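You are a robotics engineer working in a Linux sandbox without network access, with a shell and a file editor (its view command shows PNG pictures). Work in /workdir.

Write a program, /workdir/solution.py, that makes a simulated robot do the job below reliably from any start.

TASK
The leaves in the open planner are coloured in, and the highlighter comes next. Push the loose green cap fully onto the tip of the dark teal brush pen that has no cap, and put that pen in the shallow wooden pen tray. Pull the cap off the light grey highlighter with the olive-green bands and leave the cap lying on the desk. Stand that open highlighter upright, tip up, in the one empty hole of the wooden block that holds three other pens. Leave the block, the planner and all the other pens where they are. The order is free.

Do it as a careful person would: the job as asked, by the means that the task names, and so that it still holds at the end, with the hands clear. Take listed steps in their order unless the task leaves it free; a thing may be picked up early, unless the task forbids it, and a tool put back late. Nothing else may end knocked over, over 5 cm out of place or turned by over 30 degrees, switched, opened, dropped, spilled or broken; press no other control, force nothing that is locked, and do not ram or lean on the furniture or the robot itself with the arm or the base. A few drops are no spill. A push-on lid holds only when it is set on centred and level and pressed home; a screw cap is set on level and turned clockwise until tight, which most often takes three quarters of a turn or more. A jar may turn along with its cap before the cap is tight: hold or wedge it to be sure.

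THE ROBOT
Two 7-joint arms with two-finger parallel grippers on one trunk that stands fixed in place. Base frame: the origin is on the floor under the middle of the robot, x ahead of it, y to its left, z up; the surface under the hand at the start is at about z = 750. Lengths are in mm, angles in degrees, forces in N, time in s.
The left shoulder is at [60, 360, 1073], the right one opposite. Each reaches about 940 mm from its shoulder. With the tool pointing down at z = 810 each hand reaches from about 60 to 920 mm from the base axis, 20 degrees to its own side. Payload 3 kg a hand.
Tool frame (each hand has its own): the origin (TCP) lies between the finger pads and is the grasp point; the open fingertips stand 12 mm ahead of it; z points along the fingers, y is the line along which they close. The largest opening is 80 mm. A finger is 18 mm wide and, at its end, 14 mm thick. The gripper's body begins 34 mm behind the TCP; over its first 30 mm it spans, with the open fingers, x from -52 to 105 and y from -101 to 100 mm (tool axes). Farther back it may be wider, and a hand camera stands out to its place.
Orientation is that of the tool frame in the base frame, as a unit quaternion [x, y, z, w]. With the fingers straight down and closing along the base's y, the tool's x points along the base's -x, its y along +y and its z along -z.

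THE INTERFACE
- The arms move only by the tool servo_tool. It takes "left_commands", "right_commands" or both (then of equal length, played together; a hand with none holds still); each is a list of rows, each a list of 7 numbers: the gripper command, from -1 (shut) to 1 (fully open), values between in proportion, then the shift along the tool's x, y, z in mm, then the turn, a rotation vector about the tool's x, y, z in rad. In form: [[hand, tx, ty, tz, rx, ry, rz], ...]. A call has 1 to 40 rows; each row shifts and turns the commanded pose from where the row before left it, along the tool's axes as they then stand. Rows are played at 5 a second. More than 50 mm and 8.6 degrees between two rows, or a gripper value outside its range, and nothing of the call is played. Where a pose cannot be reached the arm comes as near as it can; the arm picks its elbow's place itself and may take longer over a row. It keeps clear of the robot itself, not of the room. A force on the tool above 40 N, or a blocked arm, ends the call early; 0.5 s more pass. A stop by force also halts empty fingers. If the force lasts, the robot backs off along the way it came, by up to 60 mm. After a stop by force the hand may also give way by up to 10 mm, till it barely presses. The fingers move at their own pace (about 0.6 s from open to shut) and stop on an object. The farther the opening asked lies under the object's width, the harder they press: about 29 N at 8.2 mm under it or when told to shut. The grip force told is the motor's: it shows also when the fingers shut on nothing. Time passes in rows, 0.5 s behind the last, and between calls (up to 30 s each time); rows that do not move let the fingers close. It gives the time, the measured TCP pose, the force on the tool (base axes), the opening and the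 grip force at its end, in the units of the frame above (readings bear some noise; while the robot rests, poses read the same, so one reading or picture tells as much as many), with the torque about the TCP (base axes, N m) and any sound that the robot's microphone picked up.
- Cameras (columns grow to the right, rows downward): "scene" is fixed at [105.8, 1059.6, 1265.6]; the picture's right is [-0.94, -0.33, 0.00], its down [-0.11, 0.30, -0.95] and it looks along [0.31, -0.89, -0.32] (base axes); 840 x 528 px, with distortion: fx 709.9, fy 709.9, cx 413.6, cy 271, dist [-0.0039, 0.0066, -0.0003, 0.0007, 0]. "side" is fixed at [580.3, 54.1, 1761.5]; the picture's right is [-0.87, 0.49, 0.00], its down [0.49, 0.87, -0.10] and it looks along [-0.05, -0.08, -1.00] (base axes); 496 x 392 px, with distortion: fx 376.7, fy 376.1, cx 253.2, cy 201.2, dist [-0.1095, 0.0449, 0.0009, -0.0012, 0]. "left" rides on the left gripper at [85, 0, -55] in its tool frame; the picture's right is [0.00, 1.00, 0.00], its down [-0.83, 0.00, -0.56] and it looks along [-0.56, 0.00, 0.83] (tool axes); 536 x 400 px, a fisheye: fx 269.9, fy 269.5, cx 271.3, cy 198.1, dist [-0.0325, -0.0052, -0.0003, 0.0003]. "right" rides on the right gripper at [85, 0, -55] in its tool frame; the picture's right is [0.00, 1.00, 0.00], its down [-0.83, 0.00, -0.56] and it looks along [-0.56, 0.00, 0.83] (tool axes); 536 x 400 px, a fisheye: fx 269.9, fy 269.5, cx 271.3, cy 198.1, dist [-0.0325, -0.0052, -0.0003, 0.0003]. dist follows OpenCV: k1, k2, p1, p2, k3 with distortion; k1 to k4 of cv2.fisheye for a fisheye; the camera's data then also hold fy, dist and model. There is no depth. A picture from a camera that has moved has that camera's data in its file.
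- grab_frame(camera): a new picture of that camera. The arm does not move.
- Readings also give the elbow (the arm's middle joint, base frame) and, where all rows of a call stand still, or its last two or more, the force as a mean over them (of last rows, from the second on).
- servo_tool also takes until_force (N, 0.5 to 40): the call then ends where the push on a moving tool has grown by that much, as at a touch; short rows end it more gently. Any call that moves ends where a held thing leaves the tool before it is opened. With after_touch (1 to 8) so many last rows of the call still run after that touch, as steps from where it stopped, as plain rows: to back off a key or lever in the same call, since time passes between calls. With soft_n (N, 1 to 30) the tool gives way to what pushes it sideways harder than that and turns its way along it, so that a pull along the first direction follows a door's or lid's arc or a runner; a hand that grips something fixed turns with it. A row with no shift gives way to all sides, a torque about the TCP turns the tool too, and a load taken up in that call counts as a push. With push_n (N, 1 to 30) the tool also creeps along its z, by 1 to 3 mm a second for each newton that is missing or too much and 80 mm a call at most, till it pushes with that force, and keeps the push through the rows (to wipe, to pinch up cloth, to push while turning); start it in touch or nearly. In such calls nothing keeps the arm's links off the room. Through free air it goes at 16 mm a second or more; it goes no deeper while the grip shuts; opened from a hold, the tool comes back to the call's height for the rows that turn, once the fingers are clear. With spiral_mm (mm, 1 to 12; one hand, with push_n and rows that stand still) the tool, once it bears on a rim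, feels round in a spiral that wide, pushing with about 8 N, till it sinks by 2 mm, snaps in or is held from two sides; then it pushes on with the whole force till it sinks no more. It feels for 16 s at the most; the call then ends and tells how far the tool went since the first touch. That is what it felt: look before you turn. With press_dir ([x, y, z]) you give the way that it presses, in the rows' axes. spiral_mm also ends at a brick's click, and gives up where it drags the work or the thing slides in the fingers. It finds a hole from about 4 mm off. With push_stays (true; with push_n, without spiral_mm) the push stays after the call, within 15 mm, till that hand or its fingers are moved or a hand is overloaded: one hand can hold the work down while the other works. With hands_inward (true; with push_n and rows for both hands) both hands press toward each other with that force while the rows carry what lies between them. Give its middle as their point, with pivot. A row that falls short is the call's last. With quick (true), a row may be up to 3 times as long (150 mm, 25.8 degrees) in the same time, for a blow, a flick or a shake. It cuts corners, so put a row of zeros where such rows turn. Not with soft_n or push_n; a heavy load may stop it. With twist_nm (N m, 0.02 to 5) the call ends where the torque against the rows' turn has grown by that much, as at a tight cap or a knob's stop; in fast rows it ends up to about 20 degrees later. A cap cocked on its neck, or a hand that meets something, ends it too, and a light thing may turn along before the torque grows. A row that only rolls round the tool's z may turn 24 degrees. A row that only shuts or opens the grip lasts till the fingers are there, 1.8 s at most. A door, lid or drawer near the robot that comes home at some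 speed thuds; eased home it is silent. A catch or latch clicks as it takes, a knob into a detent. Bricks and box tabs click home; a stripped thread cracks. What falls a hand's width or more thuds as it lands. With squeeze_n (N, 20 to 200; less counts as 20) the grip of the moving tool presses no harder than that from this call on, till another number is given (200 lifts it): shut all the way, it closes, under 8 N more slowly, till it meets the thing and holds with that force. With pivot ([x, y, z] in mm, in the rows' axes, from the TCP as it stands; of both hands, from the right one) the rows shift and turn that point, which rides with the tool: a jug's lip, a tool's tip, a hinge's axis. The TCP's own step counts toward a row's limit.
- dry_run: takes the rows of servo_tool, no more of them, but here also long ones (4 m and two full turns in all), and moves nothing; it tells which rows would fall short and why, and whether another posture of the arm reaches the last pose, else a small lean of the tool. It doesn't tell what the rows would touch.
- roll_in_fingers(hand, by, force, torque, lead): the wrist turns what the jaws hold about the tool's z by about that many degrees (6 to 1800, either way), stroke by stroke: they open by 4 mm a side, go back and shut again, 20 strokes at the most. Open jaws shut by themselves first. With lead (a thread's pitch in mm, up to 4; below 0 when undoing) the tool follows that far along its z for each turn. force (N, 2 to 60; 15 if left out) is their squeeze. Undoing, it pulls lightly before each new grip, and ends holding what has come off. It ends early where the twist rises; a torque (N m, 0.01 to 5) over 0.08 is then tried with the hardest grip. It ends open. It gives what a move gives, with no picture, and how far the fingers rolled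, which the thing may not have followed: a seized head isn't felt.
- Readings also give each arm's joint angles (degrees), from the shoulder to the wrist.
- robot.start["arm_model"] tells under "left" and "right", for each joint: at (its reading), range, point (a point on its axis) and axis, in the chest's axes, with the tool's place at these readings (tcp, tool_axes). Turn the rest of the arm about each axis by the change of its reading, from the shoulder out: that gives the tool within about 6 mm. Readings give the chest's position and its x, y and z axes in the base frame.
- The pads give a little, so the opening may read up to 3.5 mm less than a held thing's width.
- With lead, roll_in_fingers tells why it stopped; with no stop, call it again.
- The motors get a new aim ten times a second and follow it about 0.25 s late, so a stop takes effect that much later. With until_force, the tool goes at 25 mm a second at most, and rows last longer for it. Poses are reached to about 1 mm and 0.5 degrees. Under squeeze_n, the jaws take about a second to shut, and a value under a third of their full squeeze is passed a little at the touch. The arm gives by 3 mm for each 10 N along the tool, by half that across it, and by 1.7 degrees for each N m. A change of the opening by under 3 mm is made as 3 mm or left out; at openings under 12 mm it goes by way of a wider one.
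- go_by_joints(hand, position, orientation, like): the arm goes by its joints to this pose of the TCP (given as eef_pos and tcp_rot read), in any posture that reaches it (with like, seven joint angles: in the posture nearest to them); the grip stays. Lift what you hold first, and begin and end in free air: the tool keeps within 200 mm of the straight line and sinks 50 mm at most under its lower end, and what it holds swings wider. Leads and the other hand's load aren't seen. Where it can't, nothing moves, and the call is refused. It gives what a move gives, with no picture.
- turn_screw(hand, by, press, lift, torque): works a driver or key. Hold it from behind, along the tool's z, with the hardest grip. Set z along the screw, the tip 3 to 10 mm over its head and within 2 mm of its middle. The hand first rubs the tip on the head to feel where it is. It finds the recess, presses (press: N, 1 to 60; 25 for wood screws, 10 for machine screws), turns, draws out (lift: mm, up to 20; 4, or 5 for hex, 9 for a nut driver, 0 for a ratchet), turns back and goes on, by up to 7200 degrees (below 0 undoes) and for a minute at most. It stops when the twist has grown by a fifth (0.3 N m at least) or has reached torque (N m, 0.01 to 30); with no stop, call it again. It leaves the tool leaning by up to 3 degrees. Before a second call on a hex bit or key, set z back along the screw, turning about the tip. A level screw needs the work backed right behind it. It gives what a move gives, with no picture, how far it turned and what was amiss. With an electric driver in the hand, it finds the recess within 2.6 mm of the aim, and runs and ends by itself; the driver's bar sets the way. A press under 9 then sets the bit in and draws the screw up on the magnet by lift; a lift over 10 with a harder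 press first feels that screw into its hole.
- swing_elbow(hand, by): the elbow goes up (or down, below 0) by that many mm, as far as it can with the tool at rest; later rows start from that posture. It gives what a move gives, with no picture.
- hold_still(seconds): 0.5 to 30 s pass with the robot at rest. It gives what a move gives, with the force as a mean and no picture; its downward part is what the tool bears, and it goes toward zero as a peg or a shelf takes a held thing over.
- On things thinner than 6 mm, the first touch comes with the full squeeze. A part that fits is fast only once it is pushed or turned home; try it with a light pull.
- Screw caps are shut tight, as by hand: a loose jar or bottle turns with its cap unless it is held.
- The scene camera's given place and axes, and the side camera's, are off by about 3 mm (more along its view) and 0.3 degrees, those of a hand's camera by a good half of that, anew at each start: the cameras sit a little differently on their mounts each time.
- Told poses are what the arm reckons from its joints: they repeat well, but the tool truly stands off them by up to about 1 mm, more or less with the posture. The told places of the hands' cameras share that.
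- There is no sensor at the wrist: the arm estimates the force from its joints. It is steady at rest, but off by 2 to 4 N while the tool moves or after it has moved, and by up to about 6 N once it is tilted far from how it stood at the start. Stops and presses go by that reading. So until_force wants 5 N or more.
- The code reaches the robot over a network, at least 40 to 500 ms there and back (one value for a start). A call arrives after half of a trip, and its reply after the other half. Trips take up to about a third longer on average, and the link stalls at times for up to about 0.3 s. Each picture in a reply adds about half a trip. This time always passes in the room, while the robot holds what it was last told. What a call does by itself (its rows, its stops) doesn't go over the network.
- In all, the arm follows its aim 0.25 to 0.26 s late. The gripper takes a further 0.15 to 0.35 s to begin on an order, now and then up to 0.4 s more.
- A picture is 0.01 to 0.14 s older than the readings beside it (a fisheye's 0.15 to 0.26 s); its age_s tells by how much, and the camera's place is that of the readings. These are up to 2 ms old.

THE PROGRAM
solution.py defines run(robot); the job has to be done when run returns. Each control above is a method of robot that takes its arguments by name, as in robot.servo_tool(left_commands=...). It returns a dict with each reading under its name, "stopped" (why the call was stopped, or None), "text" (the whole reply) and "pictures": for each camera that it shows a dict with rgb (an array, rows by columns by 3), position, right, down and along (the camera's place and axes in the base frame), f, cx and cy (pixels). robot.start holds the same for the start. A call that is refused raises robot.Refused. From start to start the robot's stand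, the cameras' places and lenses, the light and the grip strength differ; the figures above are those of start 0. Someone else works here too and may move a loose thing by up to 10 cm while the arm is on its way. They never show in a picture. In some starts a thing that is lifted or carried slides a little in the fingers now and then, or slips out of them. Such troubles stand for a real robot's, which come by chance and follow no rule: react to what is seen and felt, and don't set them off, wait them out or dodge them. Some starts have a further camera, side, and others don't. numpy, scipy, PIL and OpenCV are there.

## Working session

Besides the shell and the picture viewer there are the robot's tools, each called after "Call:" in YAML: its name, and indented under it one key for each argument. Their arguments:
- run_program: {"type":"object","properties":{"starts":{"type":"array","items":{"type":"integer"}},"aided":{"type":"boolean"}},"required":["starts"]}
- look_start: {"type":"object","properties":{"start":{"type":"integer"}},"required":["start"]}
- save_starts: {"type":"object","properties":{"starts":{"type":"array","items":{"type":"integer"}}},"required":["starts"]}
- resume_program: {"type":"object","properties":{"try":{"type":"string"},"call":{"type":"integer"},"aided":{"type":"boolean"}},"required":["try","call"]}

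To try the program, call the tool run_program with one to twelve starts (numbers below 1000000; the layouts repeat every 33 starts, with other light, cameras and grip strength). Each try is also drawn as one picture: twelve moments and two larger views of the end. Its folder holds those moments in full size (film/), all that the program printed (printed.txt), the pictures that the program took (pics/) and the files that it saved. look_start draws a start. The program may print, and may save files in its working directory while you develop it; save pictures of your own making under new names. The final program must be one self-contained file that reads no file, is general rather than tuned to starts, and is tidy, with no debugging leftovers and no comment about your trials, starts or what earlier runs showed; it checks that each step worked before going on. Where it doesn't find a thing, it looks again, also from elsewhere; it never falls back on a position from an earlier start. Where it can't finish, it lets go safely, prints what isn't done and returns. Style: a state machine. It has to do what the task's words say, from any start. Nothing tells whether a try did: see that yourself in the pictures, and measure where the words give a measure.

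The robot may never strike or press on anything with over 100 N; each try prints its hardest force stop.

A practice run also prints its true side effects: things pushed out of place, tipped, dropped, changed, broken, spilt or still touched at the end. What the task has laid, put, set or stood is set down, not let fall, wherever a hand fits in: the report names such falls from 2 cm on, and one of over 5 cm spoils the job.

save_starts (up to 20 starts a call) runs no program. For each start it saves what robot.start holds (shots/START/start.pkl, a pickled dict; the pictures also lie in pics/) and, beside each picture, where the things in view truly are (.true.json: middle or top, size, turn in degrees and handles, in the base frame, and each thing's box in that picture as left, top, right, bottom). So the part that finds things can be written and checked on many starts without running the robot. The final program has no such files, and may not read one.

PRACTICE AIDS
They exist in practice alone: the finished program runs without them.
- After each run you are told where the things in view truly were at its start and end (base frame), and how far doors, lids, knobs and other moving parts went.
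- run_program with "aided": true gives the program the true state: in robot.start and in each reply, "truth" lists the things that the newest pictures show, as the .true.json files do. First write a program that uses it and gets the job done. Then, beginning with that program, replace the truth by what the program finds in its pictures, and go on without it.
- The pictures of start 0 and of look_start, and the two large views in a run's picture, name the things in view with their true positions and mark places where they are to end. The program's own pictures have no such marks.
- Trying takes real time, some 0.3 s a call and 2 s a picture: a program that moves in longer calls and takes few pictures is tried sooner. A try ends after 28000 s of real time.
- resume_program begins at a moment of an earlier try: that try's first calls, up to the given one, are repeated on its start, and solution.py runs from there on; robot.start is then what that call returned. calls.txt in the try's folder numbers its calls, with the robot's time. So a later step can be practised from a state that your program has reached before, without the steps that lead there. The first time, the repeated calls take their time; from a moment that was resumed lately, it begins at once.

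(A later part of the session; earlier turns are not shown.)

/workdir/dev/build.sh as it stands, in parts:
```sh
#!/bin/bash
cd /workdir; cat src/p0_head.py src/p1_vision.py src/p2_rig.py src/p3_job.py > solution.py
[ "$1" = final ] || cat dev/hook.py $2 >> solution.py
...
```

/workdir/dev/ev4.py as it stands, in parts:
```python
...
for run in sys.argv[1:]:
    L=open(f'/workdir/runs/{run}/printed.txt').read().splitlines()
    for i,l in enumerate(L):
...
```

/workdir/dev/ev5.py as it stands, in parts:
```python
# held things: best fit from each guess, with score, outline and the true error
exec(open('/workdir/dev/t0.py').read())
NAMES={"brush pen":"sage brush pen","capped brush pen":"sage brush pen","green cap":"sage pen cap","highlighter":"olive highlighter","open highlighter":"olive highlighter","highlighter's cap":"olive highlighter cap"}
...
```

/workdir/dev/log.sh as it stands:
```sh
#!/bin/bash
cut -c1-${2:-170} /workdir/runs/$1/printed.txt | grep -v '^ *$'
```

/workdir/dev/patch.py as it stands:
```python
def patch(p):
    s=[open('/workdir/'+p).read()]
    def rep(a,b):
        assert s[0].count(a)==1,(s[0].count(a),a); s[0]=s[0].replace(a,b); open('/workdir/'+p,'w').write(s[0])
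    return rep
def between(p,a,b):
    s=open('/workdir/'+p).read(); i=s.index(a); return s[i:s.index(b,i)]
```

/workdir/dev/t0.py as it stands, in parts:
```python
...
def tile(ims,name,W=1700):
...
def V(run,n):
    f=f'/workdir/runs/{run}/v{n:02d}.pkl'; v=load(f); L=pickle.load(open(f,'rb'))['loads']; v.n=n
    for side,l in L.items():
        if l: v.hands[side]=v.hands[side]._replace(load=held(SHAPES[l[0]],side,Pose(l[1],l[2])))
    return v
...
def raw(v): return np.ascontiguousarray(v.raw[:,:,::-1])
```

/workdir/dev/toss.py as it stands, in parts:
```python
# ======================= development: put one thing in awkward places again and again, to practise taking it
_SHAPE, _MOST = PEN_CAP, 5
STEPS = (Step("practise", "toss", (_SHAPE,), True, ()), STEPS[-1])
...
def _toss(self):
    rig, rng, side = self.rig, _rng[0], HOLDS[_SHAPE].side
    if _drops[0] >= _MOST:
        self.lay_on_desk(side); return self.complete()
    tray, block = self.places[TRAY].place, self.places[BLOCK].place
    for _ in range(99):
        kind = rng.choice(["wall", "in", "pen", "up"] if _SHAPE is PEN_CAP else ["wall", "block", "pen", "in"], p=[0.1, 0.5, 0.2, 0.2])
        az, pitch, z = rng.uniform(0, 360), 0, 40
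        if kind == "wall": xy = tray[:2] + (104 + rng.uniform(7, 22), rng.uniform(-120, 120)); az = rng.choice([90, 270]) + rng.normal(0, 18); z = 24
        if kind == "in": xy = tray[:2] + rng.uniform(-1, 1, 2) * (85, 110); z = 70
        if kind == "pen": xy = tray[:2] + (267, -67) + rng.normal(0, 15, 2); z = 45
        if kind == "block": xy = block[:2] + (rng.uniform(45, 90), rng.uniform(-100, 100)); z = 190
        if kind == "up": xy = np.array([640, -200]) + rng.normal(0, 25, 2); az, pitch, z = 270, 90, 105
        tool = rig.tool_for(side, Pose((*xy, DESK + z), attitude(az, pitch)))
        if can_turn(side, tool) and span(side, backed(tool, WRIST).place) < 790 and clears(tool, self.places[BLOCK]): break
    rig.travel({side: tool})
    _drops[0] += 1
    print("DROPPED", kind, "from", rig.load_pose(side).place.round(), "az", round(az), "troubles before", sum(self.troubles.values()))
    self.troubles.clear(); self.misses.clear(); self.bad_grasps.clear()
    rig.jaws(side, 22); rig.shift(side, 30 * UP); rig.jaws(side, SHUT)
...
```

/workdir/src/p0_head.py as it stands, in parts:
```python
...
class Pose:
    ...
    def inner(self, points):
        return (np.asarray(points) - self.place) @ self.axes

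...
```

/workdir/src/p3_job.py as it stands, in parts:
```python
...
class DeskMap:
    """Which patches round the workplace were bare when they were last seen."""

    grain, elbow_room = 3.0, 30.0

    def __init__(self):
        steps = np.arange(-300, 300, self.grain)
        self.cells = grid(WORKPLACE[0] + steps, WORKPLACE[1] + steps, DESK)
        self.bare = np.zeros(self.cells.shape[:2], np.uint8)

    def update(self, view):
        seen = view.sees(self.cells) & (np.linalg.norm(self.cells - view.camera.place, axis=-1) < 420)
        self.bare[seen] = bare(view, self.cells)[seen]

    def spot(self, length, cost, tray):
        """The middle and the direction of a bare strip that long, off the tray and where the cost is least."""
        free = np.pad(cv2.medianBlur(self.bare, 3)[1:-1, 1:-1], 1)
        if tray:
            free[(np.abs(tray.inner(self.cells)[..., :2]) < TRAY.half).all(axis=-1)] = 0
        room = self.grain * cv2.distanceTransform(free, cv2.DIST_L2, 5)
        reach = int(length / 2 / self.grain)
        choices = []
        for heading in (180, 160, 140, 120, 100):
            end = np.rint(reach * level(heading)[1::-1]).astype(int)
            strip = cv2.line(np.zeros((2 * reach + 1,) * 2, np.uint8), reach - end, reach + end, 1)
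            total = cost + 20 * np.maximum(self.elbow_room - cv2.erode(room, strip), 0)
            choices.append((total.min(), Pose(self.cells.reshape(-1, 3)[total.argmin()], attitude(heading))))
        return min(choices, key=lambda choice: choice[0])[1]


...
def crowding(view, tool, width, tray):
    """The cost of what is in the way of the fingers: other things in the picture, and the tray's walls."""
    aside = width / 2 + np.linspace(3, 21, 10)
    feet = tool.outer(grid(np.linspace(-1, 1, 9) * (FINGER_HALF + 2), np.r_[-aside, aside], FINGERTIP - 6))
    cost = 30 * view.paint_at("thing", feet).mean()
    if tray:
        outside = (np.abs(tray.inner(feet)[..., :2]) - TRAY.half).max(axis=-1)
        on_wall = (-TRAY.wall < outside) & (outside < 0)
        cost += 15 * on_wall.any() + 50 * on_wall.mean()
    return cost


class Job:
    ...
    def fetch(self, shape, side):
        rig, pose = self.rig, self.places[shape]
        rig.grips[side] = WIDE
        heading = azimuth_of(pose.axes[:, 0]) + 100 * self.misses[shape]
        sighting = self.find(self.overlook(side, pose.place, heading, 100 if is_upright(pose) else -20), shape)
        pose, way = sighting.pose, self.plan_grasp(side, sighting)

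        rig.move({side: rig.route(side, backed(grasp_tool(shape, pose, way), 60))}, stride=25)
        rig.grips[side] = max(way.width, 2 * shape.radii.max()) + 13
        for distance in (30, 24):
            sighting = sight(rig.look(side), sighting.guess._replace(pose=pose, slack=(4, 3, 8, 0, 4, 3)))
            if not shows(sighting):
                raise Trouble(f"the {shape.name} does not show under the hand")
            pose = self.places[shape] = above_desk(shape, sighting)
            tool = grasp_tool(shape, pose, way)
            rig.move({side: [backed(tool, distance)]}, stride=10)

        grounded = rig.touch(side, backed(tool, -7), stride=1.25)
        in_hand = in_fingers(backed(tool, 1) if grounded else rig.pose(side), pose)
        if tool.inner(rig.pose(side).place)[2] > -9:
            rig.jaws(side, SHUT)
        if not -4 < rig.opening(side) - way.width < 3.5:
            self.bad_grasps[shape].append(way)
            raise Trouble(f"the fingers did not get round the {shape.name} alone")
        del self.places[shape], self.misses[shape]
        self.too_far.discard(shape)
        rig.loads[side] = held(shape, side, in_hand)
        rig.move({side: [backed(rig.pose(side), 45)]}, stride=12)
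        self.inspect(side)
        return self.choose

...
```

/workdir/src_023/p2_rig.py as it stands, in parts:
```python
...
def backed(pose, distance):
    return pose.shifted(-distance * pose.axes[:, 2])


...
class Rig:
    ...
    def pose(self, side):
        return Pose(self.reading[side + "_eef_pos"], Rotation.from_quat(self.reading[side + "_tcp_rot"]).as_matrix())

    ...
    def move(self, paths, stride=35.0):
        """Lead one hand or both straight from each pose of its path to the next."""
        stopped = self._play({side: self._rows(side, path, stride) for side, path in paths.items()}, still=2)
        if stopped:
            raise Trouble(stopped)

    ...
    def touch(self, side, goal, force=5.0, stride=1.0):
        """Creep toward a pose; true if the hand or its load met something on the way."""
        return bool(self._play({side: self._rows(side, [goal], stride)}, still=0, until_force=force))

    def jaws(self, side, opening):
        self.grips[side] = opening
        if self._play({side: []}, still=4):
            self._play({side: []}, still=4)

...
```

```bash
cd /workdir && f(){ dev/log.sh $1 130 | awk -v k=$2 '/DROPPED/{n++} n==k' | grep -v -E "RECOVER|SURVEY|Trouble|scan|scaC|look-alike|spot" | head -$3; }; f 025_start0 1 62; echo; f 025_start3 3 45
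```

```text
DROPPED in from [ 515. -197.  819.] az 275 troubles before 0
     64.0 c22 jaws left 22 21.8 0.0
     69.8 c25 jaws left 13 13.1 0.2
 81.2 c27 FETCH green cap left
    see  v09l green cap         0.43/1.0 [ 520.5 -197.3  767.8] az-78 el-1 o0.9 err[ 3.5 -0.3  6.8]
153.7 c57 FETCH green cap left
    176.8 c59 MOVE ERR left [ 519.8 -202.7  940. ] [ 0.7  0.9 -2.8] 0.5 [41.1, 51.0, 17.1, 60.4, -14.5, 82.5, -0.4]
    see  v26l green cap         0.40/1.0 [ 514.2 -198.9  766.9] az-78 el1 o0.9 err[-2.8 -1.9  5.9]
    GRASP [5.0, 0.0, 0.0, 0.0, 0.0, 12.8, 0.0]
    see  v27l green cap         0.89/1.0 [ 520.2 -196.4  762.6] az-78 el1 o0.9 err[3.2 0.6 1.6]
    see  v28l green cap         0.80/1.0 [ 520.2 -195.5  761.6] az-78 el-1 o0.8 err[3.2 1.5 0.6]
    198.8 c67 touch left True at [ 521.7 -201.2  767.2] off [ 0.5 -0.8  7.1]
    200.9 c68 jaws left 0 11.8 29.3
    see  v29l green cap*        0.53/0.2 [-4.6 -2.8  2.2] az0 el3 o0.8 err[2.4 1.  4.9]
    see  v29l green cap*        0.89/0.1 [-2.1 -2.4  7. ] az-0 el-17 o0.9 err[ 2.5 -1.4 -0. ]
    see  v29l green cap*        0.77/0.3 [-14.2  -2.7   5.3] az0 el6 o0.8 err[ 0.2 10.4  1.8]
    see  v29l green cap*        0.55/0.8 [-9.1 -3.6  3. ] az-0 el20 o0.8 err[2.2 5.6 4.1]
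    fuse green cap [-17.9  -0.5   6.2] az0 el3  err[-2.8 13.6  1. ]
202.9 c70 PUT_DOWN left
    see  v31l green cap*        0.67/0.6 [-10.   -2.7  10.2] az-0 el9 o0.8 err[ 4.  -2.9 -4.7]
    see  v31l green cap*        0.95/0.1 [-4.  -2.6  8. ] az-0 el-15 o0.9 err[-1.4 -2.8 -1.3]
    see  v31l green cap*        0.68/0.5 [-8.9 -2.7  9.3] az-0 el8 o0.8 err[ 3.1 -2.9 -3.6]
    see  v31l green cap*        0.74/0.5 [-8.5 -2.9  9.1] az-1 el8 o0.8 err[ 2.8 -3.1 -3.3]
    fuse green cap [-14.2  -0.9   7.7] az-0 el2  err[ 8.6 -1.1 -3.2]
    226.7 c77 touch left True at [ 635.7 -133.6  763.3] off [0.3 0.3 6.4]
    230.1 c79 jaws left 25 24.6 0.1
    see  v32l green cap         0.96/1.0 [ 632.1 -141.5  750.7] az101 el1 o0.9 err[-1.9 -3.5 -5.3]
234.6 c82 FETCH green cap left
    see  v33l green cap         0.96/1.0 [ 631.7 -140.6  753.8] az101 el-0 o0.9 err[-2.3 -2.6 -2.2]
    GRASP [5.0, 0.0, 0.0, 0.0, 0.0, 12.8, 0.0]
    see  v34l green cap         0.92/1.0 [ 631.8 -140.1  755.8] az101 el0 o0.9 err[-2.2 -2.1 -0.2]
    see  v35l green cap         0.82/1.0 [ 631.5 -139.6  757.2] az101 el1 o0.7 err[-2.5 -1.6  1.2]
    250.1 c91 touch left True at [ 630.8 -135.2  778.1] off [ 0.3 -0.5 22.2]
255.9 c92 FETCH green cap left
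    see  v36l green cap         0.96/1.0 [ 631.3 -139.4  757.2] az100 el1 o0.9 err[-2.7 -1.4  1.2]
    GRASP [-2.0, 0.0, 0.0, 0.0, 0.0, 13.0, 1.0]
    see  v37l green cap         0.96/1.0 [ 631.6 -139.2  757.6] az101 el1 o0.9 err[-2.4 -1.2  1.6]
    see  v38l green cap         0.88/1.0 [ 631.3 -139.1  758. ] az101 el3 o0.8 err[-2.7 -1.1  2. ]
    274.2 c101 touch left True at [ 631.8 -141.2  778.2] off [ 0.2 -0.2 21.8]
280.1 c102 FETCH green cap left
    see  v39l green cap         0.96/1.0 [ 631.1 -139.2  756.8] az101 el3 o0.9 err[-2.9 -1.2  0.8]
    GRASP [0.0, 90.0, 0.0, 0.0, 0.0, 47.6, 7.0]
    see  v40l green cap         0.81/1.0 [ 634.  -135.4  758.6] az99 el2 o0.7 err[0.  2.6 2.6]
    see  v41l green cap         0.84/1.0 [ 633.8 -135.5  758.9] az100 el1 o0.9 err[-0.2  2.5  2.9]
    303.3 c111 touch left True at [ 634.5 -135.2  763. ] off [0.7 0.2 5.6]
    305.4 c112 jaws left 0 47.4 28.2
307.4 c113 PUT_DOWN left
    328.2 c118 touch left True at [ 636.4 -148.5  763.5] off [-0.6 -0.7  8.3]
    331.5 c120 jaws left 60 60.5 0.1
    see  v43l green cap         0.93/1.0 [ 633.3 -145.5  754.2] az100 el-0 o0.9 err[-2.7  3.5 -1.8]
336.0 c123 FETCH green cap left
    see  v44l green cap         0.95/1.0 [ 632.7 -150.4  756.5] az100 el1 o0.9 err[-3.3 -1.4  0.5]
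    GRASP [12.0, 0.0, 0.0, 0.0, 0.0, 12.6, 1.0]
    see  v45l green cap         0.91/1.0 [ 632.9 -150.   757.4] az100 el2 o0.8 err[-3.1 -1.   1.4]
    see  v46l green cap         0.80/1.0 [ 632.9 -150.5  757.3] az100 el1 o0.7 err[-3.1 -1.5  1.3]
    353.9 c132 touch left True at [ 631.3 -138.9  778.3] off [ 0.4 -0.2 22. ]
359.7 c133 FETCH green cap left
    see  v47l green cap         0.95/1.0 [ 632.8 -150.8  755.9] az100 el2 o0.9 err[-3.2 -1.8 -0.1]
    GRASP [0.0, 90.0, 0.0, 0.0, 0.0, 47.6, 7.0]
    see  v48l green cap         0.81/1.0 [ 635.  -145.8  758.8] az98 el3 o0.6 err[-1.   3.2  2.8]
    see  v49l green cap         0.83/1.0 [ 634.8 -146.1  758.6] az97 el2 o0.8 err[-1.2  2.9  2.6]
    381.7 c142 touch left True at [ 635.5 -146.1  764.2] off [ 0.7 -0.1  7.1]

DROPPED in from [ 447. -200.  819.] az 19 troubles before 1
    214.8 c90 jaws left 22 21.7 0.1
    219.7 c93 jaws left 13 13.0 0.1
227.2 c94 FETCH green cap left
    see  v34l green cap         0.83/1.0 [ 447.2 -199.9  760.6] az19 el0 o1.0 err[ 0.2  1.1 -0.4]
    GRASP [5.0, 0.0, 0.0, 0.0, 0.0, 12.8, 0.0]
    see  v35l green cap         0.55/1.0 [ 448.  -199.8  761.1] az19 el2 o1.0 err[1.  1.2 0.1]
    see  v36l green cap         0.31/1.0 [ 447.6 -199.7  760.1] az19 el2 o0.9 err[ 0.6  1.3 -0.9]
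    246.4 c103 touch left True at [ 452.4 -199.3  775.7] off [ 0.  -1.2 16.9]
254.2 c104 FETCH green cap left
    see  v37l green cap         0.83/1.0 [ 447.5 -199.8  759.9] az19 el2 o1.0 err[ 0.5  1.2 -1.1]
    GRASP [12.0, 0.0, 0.0, 0.0, 0.0, 12.6, 1.0]
    see  v38l green cap         0.45/1.0 [ 444.2 -200.9  760.8] az19 el12 o1.0 err[-2.8  0.1 -0.2]
    see  v39l green cap         0.53/1.0 [ 445.  -200.7  760.7] az18 el11 o1.0 err[-2.   0.3 -0.3]
    273.1 c113 touch left True at [ 453.4 -197.7  775.6] off [-3.  -0.8 13.9]
       273.1 c114 STOP stopped in row 1 (left hand): the force on the tool passed its limit at 40 N (the readings are from after t
    276.4 c115 jaws left 0 0.0 32.4
    278.2 c116 jaws left 13 13.0 0.0
286.1 c117 FETCH green cap left
    see  v40l green cap         0.73/1.0 [ 445.7 -195.9  764. ] az20 el9 o1.0 err[0.7 1.1 3. ]
    GRASP [-2.0, 0.0, 0.0, 0.0, 0.0, 13.0, 1.0]
    see  v41l green cap         0.83/1.0 [ 443.5 -196.5  761.2] az20 el11 o1.0 err[-1.5  0.5  0.2]
    see  v42l green cap         0.68/1.0 [ 443.  -196.8  761.1] az20 el10 o0.9 err[-2.   0.2  0.1]
    304.6 c126 touch left True at [ 438.4 -199.2  774.9] off [-3.  -1.8 15.6]
312.5 c127 FETCH green cap left
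    see  v43l green cap         0.79/1.0 [ 445.1 -195.3  762.9] az20 el8 o1.0 err[0.1 1.7 1.9]
    GRASP [0.0, 90.0, 0.0, 0.0, 3.0, 47.6, 7.6]
    see  v44l green cap         0.72/1.0 [ 446.5 -196.2  760. ] az17 el5 o0.8 err[ 1.5  0.8 -1. ]
    see  v45l green cap         0.61/1.0 [ 446.2 -196.   760.5] az15 el5 o0.8 err[ 1.2  1.  -0.5]
    332.2 c136 touch left True at [ 445.4 -199.3  781.8] off [-1.7 -0.5 22.8]
343.1 c138 FETCH green cap left
    see  v46l green cap         0.77/1.0 [ 445.1 -196.   761. ] az20 el4 o1.0 err[0.1 1.  0. ]
    GRASP [5.0, 0.0, 0.0, 0.0, 0.0, 12.8, 0.0]
    see  v47l green cap         0.57/1.0 [ 441.9 -197.1  759.7] az20 el11 o1.0 err[-3.1 -0.1 -1.3]
    see  v48l green cap         0.61/1.0 [ 442.4 -197.1  760.1] az21 el10 o0.9 err[-2.6 -0.1 -0.9]
    362.1 c147 touch left True at [ 444.9 -196.8  776.1] off [-2.3 -1.6 16.5]
    370.0 c148 MOVE ERR left [690. 100. 940.] [-1.2  1.7 -2. ] 0.4 [25.9, 30.7, -4.3, 95.1, 3.2, 54.4, 65.5]
370.0 c148 FETCH green cap left
    see  v49l green cap         0.78/1.0 [ 445.  -196.1  760.7] az20 el8 o1.0 err[ 0.   0.9 -0.3]
    GRASP [0.0, 90.0, 0.0, 0.0, 6.0, 47.6, 9.2]
    see  v50l green cap         0.75/1.0 [ 446.3 -196.1  760.2] az17 el5 o0.7 err[ 1.3  0.9 -0.8]
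    see  v51l green cap         0.65/1.0 [ 446.3 -195.9  760.6] az16 el4 o0.8 err[ 1.3  1.1 -0.4]
    391.5 c157 touch left True at [ 447.6 -201.8  770.3] off [-0.4 -0.2 11.2]
    393.5 c158 jaws left 0 47.4 41.9
395.4 c159 PUT_DOWN left
```

```bash
cd /workdir && f(){ dev/log.sh $1 130 | awk -v k=$2 '/DROPPED/{n++} n==k' | grep -E "GRASP|touch|jaws left 0|see " | head -$3; }; f 025_start2 1 36; echo; f 025_start4 3 36
cat > /tmp/a.py <<'E'
exec(open('dev/t0.py').read())
import re
ims=[]
for run,k in [('025_start2',1),('025_start4',3),('025_start3',3)]:
    txt=open(f'runs/{run}/printed.txt').read().split('DROPPED')[k]
    for m in list(re.finditer(r'GRASP.*?\n.*?v(\d+)l.*?\n.*?v(\d+)l',txt))[1:5]:
        n=int(m.group(2)); v=V(run,n)
        im=cv2.resize(raw(v)[120:400,130:410],None,fx=1.45,fy=1.45,interpolation=cv2.INTER_CUBIC)
        cv2.putText(im,f'{run} {n}',(2,12),0,0.4,(255,0,255),1); ims.append(im)
tile(ims,'a')
E
python3 /tmp/a.py
```

```text
    see  v09l green cap         0.61/1.0 [522.9 -95.8 761.2] az1 el3 o0.9 err[-2.1 -0.8 -4.8]
    see  v26l green cap         0.58/1.0 [525.8 -94.8 766.7] az-0 el-1 o1.0 err[0.8 0.2 0.7]
    GRASP [12.0, 0.0, 8.0, 0.0, 0.0, 12.6, 2.3]
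    see  v27l green cap         0.91/1.0 [528.6 -95.4 770.9] az0 el3 o1.0 err[ 3.6 -0.4  4.9]
    see  v28l green cap         0.85/1.0 [531.  -95.3 773. ] az0 el6 o1.0 err[ 6.  -0.3  7. ]
    172.6 c63 touch left True at [542.9 -95.9 780. ] off [-1.1 -0.7  5.6]
    174.5 c64 jaws left 0 11.3 25.0
    see  v29l green cap*        0.67/0.3 [-17.2   2.6   6. ] az-1 el7 o0.9 err[ 3.  -2.3  3.3]
    see  v29l green cap*        0.00/0.0 [-13.2  -0.2  11.1] az-0 el-17 o0.0 err[ 8.2  0.5 -0.6]
    see  v29l green cap*        0.86/0.1 [-15.8  -0.    7.3] az-0 el-1 o0.9 err[4.7 0.3 2.4]
    see  v29l green cap*        0.65/0.3 [-16.7   2.6   5.6] az-1 el7 o0.9 err[ 3.5 -2.3  3.8]
    see  v30l green cap         0.37/1.0 [509.6 -95.1 759.8] az2 el1 o0.9 err[-3.4  0.9 -5.2]
    see  v43l green cap         0.52/1.0 [514.  -95.1 766.6] az2 el2 o0.9 err[1.  0.9 1.6]
    GRASP [5.0, 0.0, 0.0, 0.0, 0.0, 12.8, 0.0]
    see  v44l green cap         0.85/1.0 [520.8 -95.  775.6] az1 el5 o1.0 err[ 7.8  1.  10.6]
    see  v45l green cap         0.83/1.0 [522.9 -95.4 776.3] az1 el7 o1.0 err[ 9.9  0.6 11.3]
    282.7 c102 touch left True at [527.9 -95.1 779.6] off [-0.1  0.2  4.1]
    284.7 c103 jaws left 0 0.0 19.9
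    see  v46l green cap         0.86/1.0 [513.1 -94.8 763.6] az-0 el7 o0.8 err[ 1.1 -0.8  2.6]
    GRASP [12.0, 0.0, 0.0, 0.0, 0.0, 12.6, 1.0]
    see  v47l green cap         0.68/1.0 [512.4 -94.3 762.9] az1 el8 o1.0 err[ 0.4 -0.3  1.9]
    see  v48l green cap         0.56/1.0 [512.5 -94.1 762. ] az1 el9 o1.0 err[ 0.5 -0.1  1. ]
    316.3 c114 touch left True at [522.5 -94.1 779.8] off [-2.1 -0.2 17.2]
    see  v49l green cap         0.85/1.0 [513.3 -94.7 756.6] az1 el9 o0.8 err[ 1.3 -0.7 -4.4]
    GRASP [0.0, 270.0, 0.0, 0.0, 0.0, 47.6, 7.0]
    see  v50l green cap         0.86/1.0 [512.  -96.7 759. ] az-0 el-1 o0.9 err[-0.  -2.7 -2. ]
    see  v51l green cap         0.69/1.0 [512.2 -96.8 759.8] az2 el0 o0.8 err[ 0.2 -2.8 -1.2]
    342.2 c124 touch left True at [512.4 -96.6 777.6] off [ 0.2  0.2 19.3]
    see  v52l green cap         0.89/1.0 [513.9 -94.2 755.5] az0 el-2 o0.9 err[ 1.9 -0.2 -5.5]
    GRASP [-2.0, 0.0, 0.0, 0.0, 0.0, 13.0, 1.0]
    see  v53l green cap         0.56/1.0 [512.4 -94.1 762.8] az1 el6 o1.0 err[ 0.4 -0.1  1.8]
    see  v54l green cap         0.67/1.0 [511.5 -94.2 761.1] az1 el9 o0.9 err[-0.5 -0.2  0.1]
    368.8 c134 touch left True at [507.3 -94.3 779.8] off [-2.5 -0.  20.5]
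    see  v55l green cap         0.85/1.0 [513.6 -94.5 757.5] az0 el10 o0.8 err[ 1.6 -0.5 -3.5]
    GRASP [12.0, 0.0, 0.0, 0.0, 0.0, 12.6, 1.0]
    see  v56l green cap         0.36/1.0 [518.1 -94.1 762.2] az1 el1 o0.9 err[ 6.1 -0.1  1.2]

    see  v59l green cap         0.00/1.0 [ 365.3 -302.2  757. ] az-123 el1 o0.3 err[ -5.7 -55.2  -4. ]
    see  v72l green cap         0.62/1.0 [ 368.5 -247.3  754.3] az-120 el-3 o0.9 err[-2.5 -0.3 -6.7]
    GRASP [-20.4, 0.0, 0.0, 0.0, 0.0, 13.3, 6.2]
    see  v73l green cap         0.92/1.0 [ 371.7 -249.4  761.7] az-121 el0 o0.9 err[ 0.7 -2.4  0.7]
    see  v74l green cap         0.77/1.0 [ 371.8 -249.7  762.3] az-120 el0 o0.9 err[ 0.8 -2.7  1.3]
    508.8 c196 touch left True at [ 382.5 -231.9  777.1] off [ 0.4  0.2 16.5]
    see  v75l green cap         0.61/1.0 [ 368.4 -246.5  758. ] az-120 el0 o0.9 err[-2.6  0.5 -3. ]
    GRASP [0.0, 254.0, 0.0, 0.0, 3.0, 47.6, 12.5]
    see  v76l green cap         0.65/1.0 [ 373.3 -245.7  762.2] az-120 el2 o0.8 err[2.3 1.3 1.2]
    see  v77l green cap         0.57/1.0 [ 370.2 -244.8  761.3] az-117 el4 o0.8 err[-0.8  2.2  0.3]
    535.9 c206 touch left True at [ 373.5 -244.9  779.4] off [ 0.4  0.5 19.6]
    see  v78l green cap         0.59/1.0 [ 368.3 -247.2  755.5] az-121 el4 o0.9 err[-2.7 -0.2 -5.5]
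    GRASP [-16.8, 0.0, -15.0, 0.0, 0.0, 13.3, 8.4]
    see  v79l green cap         0.58/1.0 [ 371.5 -250.   761.2] az-121 el0 o1.0 err[ 0.5 -3.   0.2]
    see  v80l green cap         0.54/1.0 [ 370.  -252.1  763.3] az-121 el-6 o0.9 err[-1.  -5.1  2.3]
    568.5 c216 touch left True at [ 376.3 -241.   780.6] off [-3.2 -4.8 14.9]
    570.4 c217 jaws left 0 0.0 30.0
    see  v81l green cap         0.57/1.0 [ 369.2 -246.9  755.1] az-120 el-4 o0.9 err[-1.8  0.1 -5.9]
    GRASP [5.0, 0.0, 0.0, 0.0, 0.0, 12.8, 0.0]
    see  v82l green cap         0.75/1.0 [ 372.5 -249.2  760.9] az-121 el-1 o1.0 err[ 1.5 -2.2 -0.1]
    see  v83l green cap         0.57/1.0 [ 371.3 -251.8  763.5] az-120 el0 o0.9 err[ 0.3 -4.8  2.5]
    601.7 c228 touch left True at [ 368.8 -256.6  778.2] off [ 0.1 -0.4 16.1]
    see  v84l green cap         0.59/1.0 [ 368.8 -246.8  756.8] az-120 el1 o0.9 err[-2.2  0.2 -4.2]
    GRASP [0.0, 74.0, 0.0, 0.0, -3.0, 47.6, 12.5]
    see  v85l green cap         0.90/1.0 [ 369.6 -249.8  761.3] az-121 el0 o0.7 err[-1.4 -2.8  0.3]
    see  v86l green cap         0.82/1.0 [ 373.4 -252.4  757.1] az-121 el-0 o0.8 err[ 2.4 -5.4 -3.9]
    628.4 c238 touch left True at [ 376.5 -254.1  777.4] off [ 0.2 -0.9 21.8]
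    see  v87l green cap         0.60/1.0 [ 368.8 -246.9  756.2] az-120 el-0 o0.9 err[-2.2  0.1 -4.8]
    GRASP [-20.4, 0.0, 0.0, 0.0, 0.0, 13.3, 6.2]
    see  v88l green cap         0.93/1.0 [ 372.3 -249.7  761.1] az-120 el-0 o0.9 err[ 1.3 -2.7  0.1]
    see  v89l green cap         0.73/1.0 [ 372.2 -249.7  762.1] az-120 el0 o0.9 err[ 1.2 -2.7  1.1]
    656.9 c248 touch left True at [ 383.1 -232.7  777.1] off [ 0.6 -0.5 16.8]
    see  v90l green cap         0.60/1.0 [ 368.7 -247.1  756. ] az-120 el1 o0.9 err[-2.3 -0.1 -5. ]
    GRASP [-2.0, 0.0, 0.0, 0.0, 0.0, 13.0, 1.0]
    see  v91l green cap         0.88/1.0 [ 372.6 -249.5  761.3] az-121 el-0 o1.0 err[ 1.6 -2.5  0.3]
    see  v92l green cap         0.65/1.0 [ 372.2 -249.8  762. ] az-120 el0 o0.9 err[ 1.2 -2.8  1. ]
```

View /workdir/view/a.png

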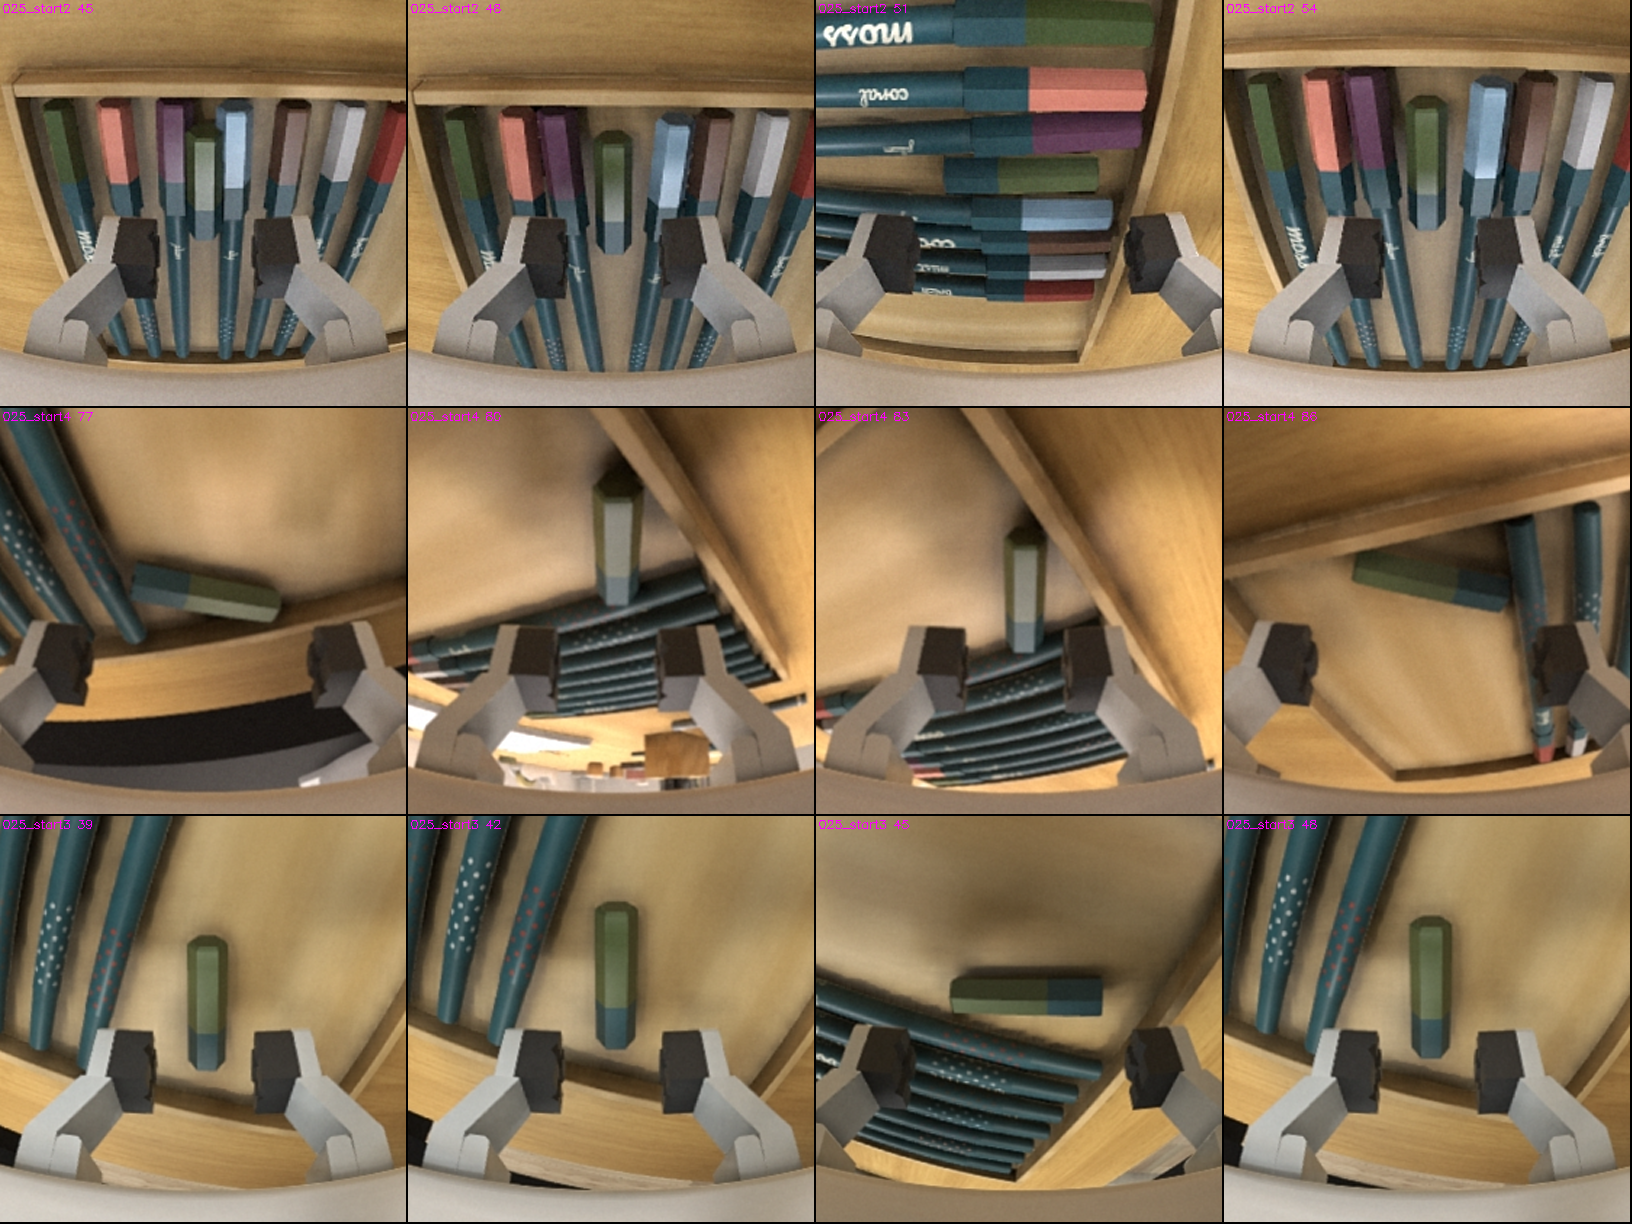

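```bash
cd /workdir && cat > /tmp/p.py <<'E'
exec(open('dev/patch.py').read())
rep=patch('src/p3_job.py')
rep('''        rig.grips[side] = max(way.width, 2 * shape.radii.max()) + 13
''','''        girth = max(way.width, 2 * shape.radii.max())
        rig.grips[side] = girth + 13
''')
rep('''        grounded = rig.touch(side, backed(tool, -7), stride=1.25)
        in_hand''','''        grounded = rig.touch(side, backed(tool, -7), stride=1.25)
        if tool.inner(rig.pose(side).place)[2] < -6:  # a finger stands on something beside it
            rig.move({side: [backed(rig.pose(side), 4)]})
            rig.jaws(side, girth + 4)
            grounded = rig.touch(side, backed(tool, -7))
        in_hand''')
rep('''        self.too_far.discard(shape)
''','''        self.bad_grasps[shape].clear()
        self.too_far.discard(shape)
''')
rep('grain, elbow_room = 3.0, 30.0','grain, elbow_room = 3.0, 39.0')
rep('''aside = width / 2 + np.linspace(3, 21, 10)''','''aside = width / 2 + np.linspace(3, 23, 11)''')
E
python3 /tmp/p.py; sed -i 's/p=\[0.1, 0.5, 0.2, 0.2\]/p=[0.3, 0.2, 0.25, 0.25]/; s/_SHAPE, _MOST = PEN_CAP, 5/_SHAPE, _MOST = PEN_CAP, 6/; s/rng.uniform(-1, 1, 2) \* (85, 110)/(rng.uniform(20, 85), rng.uniform(-110, 110))/' dev/toss.py; dev/build.sh dev dev/toss.py
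```

```text
1555 solution.py
```

Call:
run_program:
  starts: [6,7,5]
  aided: true

```text
start 6: the program ran to its end; ended at 547 s after 241 calls; force stops 0; side effects: none; picture: runs/026_start6/film.png
truly, at the start (base frame, mm): sage brush pen middle [818.0, -104.0, 767.0], turned 13.0 degrees; pen tray top [500.0, -150.0, 755.0], turned -90.0 degrees; olive highlighter middle [468.0, 100.0, 756.0], turned -90.0 degrees; marker stand's hole top [570.0, 256.0, 754.0], turned 90.0 degrees; blush highlighter cap middle [571.0, 230.0, 872.0], turned 180.0 degrees; sepia fineliner cap middle [571.0, 204.0, 872.0], turned 180.0 degrees; black fineliner cap middle [571.0, 178.0, 872.0], turned 180.0 degrees; blush highlighter middle [570.0, 230.0, 816.0], turned 180.0 degrees; sepia fineliner middle [570.0, 204.0, 816.0], turned 180.0 degrees; black fineliner middle [570.0, 178.0, 816.0], turned 180.0 degrees; marker stand middle [570.0, 217.0, 779.0], turned 90.0 degrees; sand pen cap middle [535.0, 330.0, 756.0], turned 90.0 degrees; ochre pen cap middle [535.0, 380.0, 756.0], turned 90.0 degrees; sand brush pen middle [611.0, 330.0, 755.0], turned 90.0 degrees; ochre brush pen middle [611.0, 380.0, 755.0], turned 90.0 degrees; brick pen cap middle [570.0, -167.0, 761.0], turned -90.0 degrees
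truly, at the end (base frame, mm): sage brush pen middle [818.0, -104.0, 767.0], turned 14.0 degrees; pen tray top [500.0, -150.0, 755.0], turned -90.0 degrees; olive highlighter middle [468.0, 100.0, 756.0], turned -90.0 degrees; marker stand's hole top [570.0, 256.0, 754.0], turned 90.0 degrees; black fineliner cap middle [571.0, 178.0, 872.0], turned 180.0 degrees; label printer's power key middle [716.0, -584.0, 788.0], slid to -0.0 (shut 0.0, open 2.0); sepia fineliner cap middle [571.0, 204.0, 872.0], turned 180.0 degrees; print key middle [716.0, -632.0, 788.0], slid to -0.0 (shut 0.0, open 2.0); blush highlighter cap middle [571.0, 230.0, 872.0], turned 180.0 degrees; misspelt label middle [645.0, -590.0, 750.0], turned -66.0 degrees; black fineliner middle [570.0, 178.0, 816.0], turned 180.0 degrees; left calendar page middle [777.0, 116.0, 762.0], its own corners [[659.0, 146.0, 764.0], [703.0, 15.0, 759.0], [897.0, 84.0, 759.0], [849.0, 213.0, 764.0]], 100% lying open; binder clip lever middle [751.0, 181.0, 765.0], turned to 32.3 degrees (shut 0.0, open 67.0); planner cover middle [776.0, 118.0, 757.0], turned to 177.9 degrees (shut 0.0, open 180.0); label printer middle [760.0, -610.0, 768.0], turned -90.0 degrees; sepia fineliner middle [570.0, 204.0, 816.0], turned 180.0 degrees
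truly, parts that move: binder clip lever turns from 0 (shut) to 67 (open) degrees: 32.9 at the start, 32.3 to 32.9 on the way, 32.3 at the end; planner cover turns from 0 (shut) to 180 (open) degrees: 177.9 at the start, 177.9 to 177.9 on the way, 177.9 at the end; binder clip lever turns from 0 (shut) to 67 (open) degrees: 32.2 at the start, 32 to 32.3 on the way, 32.3 at the end; binder clip lever turns from 0 (shut) to 68 (open) degrees: 31.4 at the start, 31.4 to 31.4 on the way, 31.4 at the end; label printer's power key slides from 0 (shut) to 2 (open) mm: -0 at the start, -0 to -0 on the way, -0 at the end; print key slides from 0 (shut) to 2 (open) mm: -0 at the start, -0 to -0 on the way, -0 at the end; ink pad lid turns from 0 (shut) to 175 (open) degrees: -0 at the start, -0 to -0 on the way, -0 at the end; cassette flap turns from 0 (shut) to 110 (open) degrees: -0 at the start, -0 to -0 on the way, -0 at the end
                                                                                                                                                                                                                                                                                                                                                                                                                                                                                                                                                                                                                                                                                                                                                                                                                                                                                                                                                                                                                                                                                                                                                                                                                                                                                                                                                                                                                                                                                                                    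                                                                                                                                                                                                                                                                                                                                                                                                                                                                                                                                                                                                                                                                                                                                                                                                                                                                                                                                                                                                                               
END 546.7 c241 {'toss': 1} ['toss', 'withdraw']

start 7: the program ran to its end; ended at 689 s after 276 calls; force stops 0; side effects: none; picture: runs/026_start7/film.png
truly, at the start (base frame, mm): sage brush pen middle [768.0, -154.0, 767.0], turned 13.0 degrees; pen tray top [450.0, -200.0, 755.0], turned -90.0 degrees; olive highlighter middle [418.0, 50.0, 756.0], turned -90.0 degrees; marker stand's hole top [520.0, 206.0, 754.0], turned 90.0 degrees; blush highlighter cap middle [521.0, 180.0, 872.0], turned 180.0 degrees; sepia fineliner cap middle [521.0, 154.0, 872.0], turned 180.0 degrees; black fineliner cap middle [521.0, 128.0, 872.0], turned 180.0 degrees; blush highlighter middle [520.0, 180.0, 816.0], turned 180.0 degrees; sepia fineliner middle [520.0, 154.0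, 816.0], turned 180.0 degrees; sand brush pen middle [561.0, 280.0, 755.0], turned 90.0 degrees; black fineliner middle [520.0, 128.0, 816.0], turned 180.0 degrees; ochre brush pen middle [561.0, 330.0, 755.0], turned 90.0 degrees; marker stand middle [520.0, 167.0, 779.0], turned 90.0 degrees; sand pen cap middle [485.0, 280.0, 756.0], turned 90.0 degrees; ochre pen cap middle [485.0, 330.0, 756.0], turned 90.0 degrees; binder clip lever middle [701.0, 131.0, 765.0], turned to 32.9 degrees (shut 0.0, open 67.0)
truly, at the end (base frame, mm): sage brush pen middle [768.0, -154.0, 767.0], turned 14.0 degrees; pen tray top [459.0, -199.0, 755.0], turned -88.0 degrees; olive highlighter middle [418.0, 50.0, 756.0], turned -90.0 degrees; marker stand's hole top [520.0, 206.0, 754.0], turned 90.0 degrees; label printer's power key middle [666.0, -634.0, 788.0], slid to -0.0 (shut 0.0, open 2.0); binder clip lever middle [701.0, 131.0, 765.0], turned to 32.4 degrees (shut 0.0, open 67.0); black fineliner cap middle [521.0, 128.0, 872.0], turned 180.0 degrees; left calendar page middle [727.0, 66.0, 762.0], its own corners [[609.0, 96.0, 764.0], [653.0, -35.0, 759.0], [847.0, 34.0, 759.0], [799.0, 164.0, 764.0]], 100% lying open; print key middle [666.0, -682.0, 788.0], slid to -0.0 (shut 0.0, open 2.0); sepia fineliner cap middle [521.0, 154.0, 872.0], turned 180.0 degrees; planner cover middle [726.0, 68.0, 757.0], turned to 177.9 degrees (shut 0.0, open 180.0); wire binder clip middle [698.0, 141.0, 752.0], turned 107.0 degrees; blush highlighter cap middle [521.0, 180.0, 872.0], turned 180.0 degrees; label printer middle [710.0, -660.0, 768.0], turned -90.0 degrees; cassette flap middle [740.0, -660.0, 785.0], turned to -0.0 degrees (shut 0.0, open 110.0); misspelt label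 middle [595.0, -640.0, 750.0], turned -66.0 degrees
truly, parts that move: binder clip lever turns from 0 (shut) to 67 (open) degrees: 32.9 at the start, 32.4 to 32.9 on the way, 32.4 at the end; binder clip lever turns from 0 (shut) to 67 (open) degrees: 32.9 at the start, 32.2 to 32.9 on the way, 32.2 at the end; binder clip lever turns from 0 (shut) to 68 (open) degrees: 31.4 at the start, 31.4 to 31.4 on the way, 31.4 at the end; planner cover turns from 0 (shut) to 180 (open) degrees: 177.9 at the start, 177.9 to 177.9 on the way, 177.9 at the end; label printer's power key slides from 0 (shut) to 2 (open) mm: -0 at the start, -0 to -0 on the way, -0 at the end; print key slides from 0 (shut) to 2 (open) mm: -0 at the start, -0 to -0 on the way, -0 at the end; cassette flap turns from 0 (shut) to 110 (open) degrees: -0 at the start, -0 to -0 on the way, -0 at the end
                                                                                                                                                                                                                                                                                                                                                                                                                                                                                                                                                                                                                                                                                                                                                                                                                                                                                                                                                                                                                                                                                                                                                                                                                                                                                                                                                                                                                                                                                                                                                                         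                                                                                                                                                                                                                                                                                                                                                                                                                                                                                                                                                                                                                                                                                                                                                                                                                                                                                                                                                                                 
END 689.0 c276 {'toss': 20} ['withdraw']

start 5: the program ran to its end; ended at 702 s after 271 calls; force stops 0; side effects: none; picture: runs/026_start5/film.png
truly, at the start (base frame, mm): sage brush pen middle [768.0, -104.0, 767.0], turned 13.0 degrees; pen tray top [450.0, -150.0, 755.0], turned -90.0 degrees; olive highlighter middle [418.0, 100.0, 756.0], turned -90.0 degrees; marker stand's hole top [520.0, 256.0, 754.0], turned 90.0 degrees; blush highlighter cap middle [521.0, 230.0, 872.0], turned 180.0 degrees; sepia fineliner cap middle [521.0, 204.0, 872.0], turned 180.0 degrees; black fineliner cap middle [521.0, 178.0, 872.0], turned 180.0 degrees; blush highlighter middle [520.0, 230.0, 816.0], turned 180.0 degrees; sepia fineliner middle [520.0, 204.0, 816.0], turned 180.0 degrees; black fineliner middle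 [520.0, 178.0, 816.0], turned 180.0 degrees; brick pen cap middle [520.0, -167.0, 761.0], turned -90.0 degrees; mist pen cap middle [522.0, -147.0, 761.0], turned -90.0 degrees; cocoa pen cap middle [521.0, -126.0, 761.0], turned -90.0 degrees; brick brush pen middle [444.0, -167.0, 760.0], turned -90.0 degrees; mist brush pen middle [446.0, -147.0, 760.0], turned -90.0 degrees; sky pen cap middle [520.0, -106.0, 761.0], turned -90.0 degrees
truly, at the end (base frame, mm): sage brush pen middle [768.0, -104.0, 767.0], turned 14.0 degrees; pen tray top [450.0, -150.0, 755.0], turned -90.0 degrees; olive highlighter middle [418.0, 100.0, 756.0], turned -90.0 degrees; marker stand's hole top [520.0, 256.0, 754.0], turned 90.0 degrees; label printer's power key middle [666.0, -584.0, 788.0], slid to -0.0 (shut 0.0, open 2.0); print key middle [666.0, -632.0, 788.0], slid to -0.0 (shut 0.0, open 2.0); label printer middle [710.0, -610.0, 768.0], turned -90.0 degrees; left calendar page middle [727.0, 116.0, 762.0], its own corners [[609.0, 146.0, 764.0], [653.0, 16.0, 759.0], [847.0, 84.0, 759.0], [799.0, 214.0, 764.0]], 100% lying open; cassette flap middle [740.0, -610.0, 785.0], turned to -0.0 degrees (shut 0.0, open 110.0); planner cover middle [726.0, 118.0, 757.0], turned to 177.9 degrees (shut 0.0, open 180.0); binder clip lever middle [702.0, 180.0, 765.0], turned to 32.5 degrees (shut 0.0, open 67.0); misspelt label middle [595.0, -590.0, 750.0], turned -66.0 degrees; black fineliner cap middle [521.0, 178.0, 872.0], turned 180.0 degrees; wire binder clip middle [698.0, 191.0, 752.0], turned 107.0 degrees; sepia fineliner cap middle [521.0, 204.0, 872.0], turned 180.0 degrees; bookmark ribbon middle [619.0, 11.0, 751.0], its own corners [[652.0, 16.0, 756.0], [650.0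, 24.0, 756.0], [586.0, 6.0, 750.0], [589.0, -2.0, 750.0]], 100% lying open
truly, parts that move: binder clip lever turns from 0 (shut) to 67 (open) degrees: 32.9 at the start, 32.5 to 33.8 on the way, 32.5 at the end; planner cover turns from 0 (shut) to 180 (open) degrees: 177.9 at the start, 177.9 to 177.9 on the way, 177.9 at the end; binder clip lever turns from 0 (shut) to 68 (open) degrees: 31.4 at the start, 31.4 to 31.4 on the way, 31.4 at the end; binder clip lever turns from 0 (shut) to 67 (open) degrees: 32.9 at the start, 32.5 to 33 on the way, 32.5 at the end; label printer's power key slides from 0 (shut) to 2 (open) mm: -0 at the start, -0 to -0 on the way, -0 at the end; print key slides from 0 (shut) to 2 (open) mm: -0 at the start, -0 to -0 on the way, -0 at the end; cassette flap turns from 0 (shut) to 110 (open) degrees: -0 at the start, -0 to -0 on the way, -0 at the end
                                                                                                                                                                                                                                                                                                                                                                                                                                                                                                                                                                                                                                                                                                                                                                                                                                                                                                                                                                                                                                                                                                                                                                                                                                                                                                                                                                                                                                                                                                                                                    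                                                                                                                                                                                                                                                                                                                                                                                                                                                                                                                                                                                                                                                                                                                                                                                                                                                                                                                                                                                               
END 701.6 c271 {'toss': 2} ['toss', 'withdraw']
```

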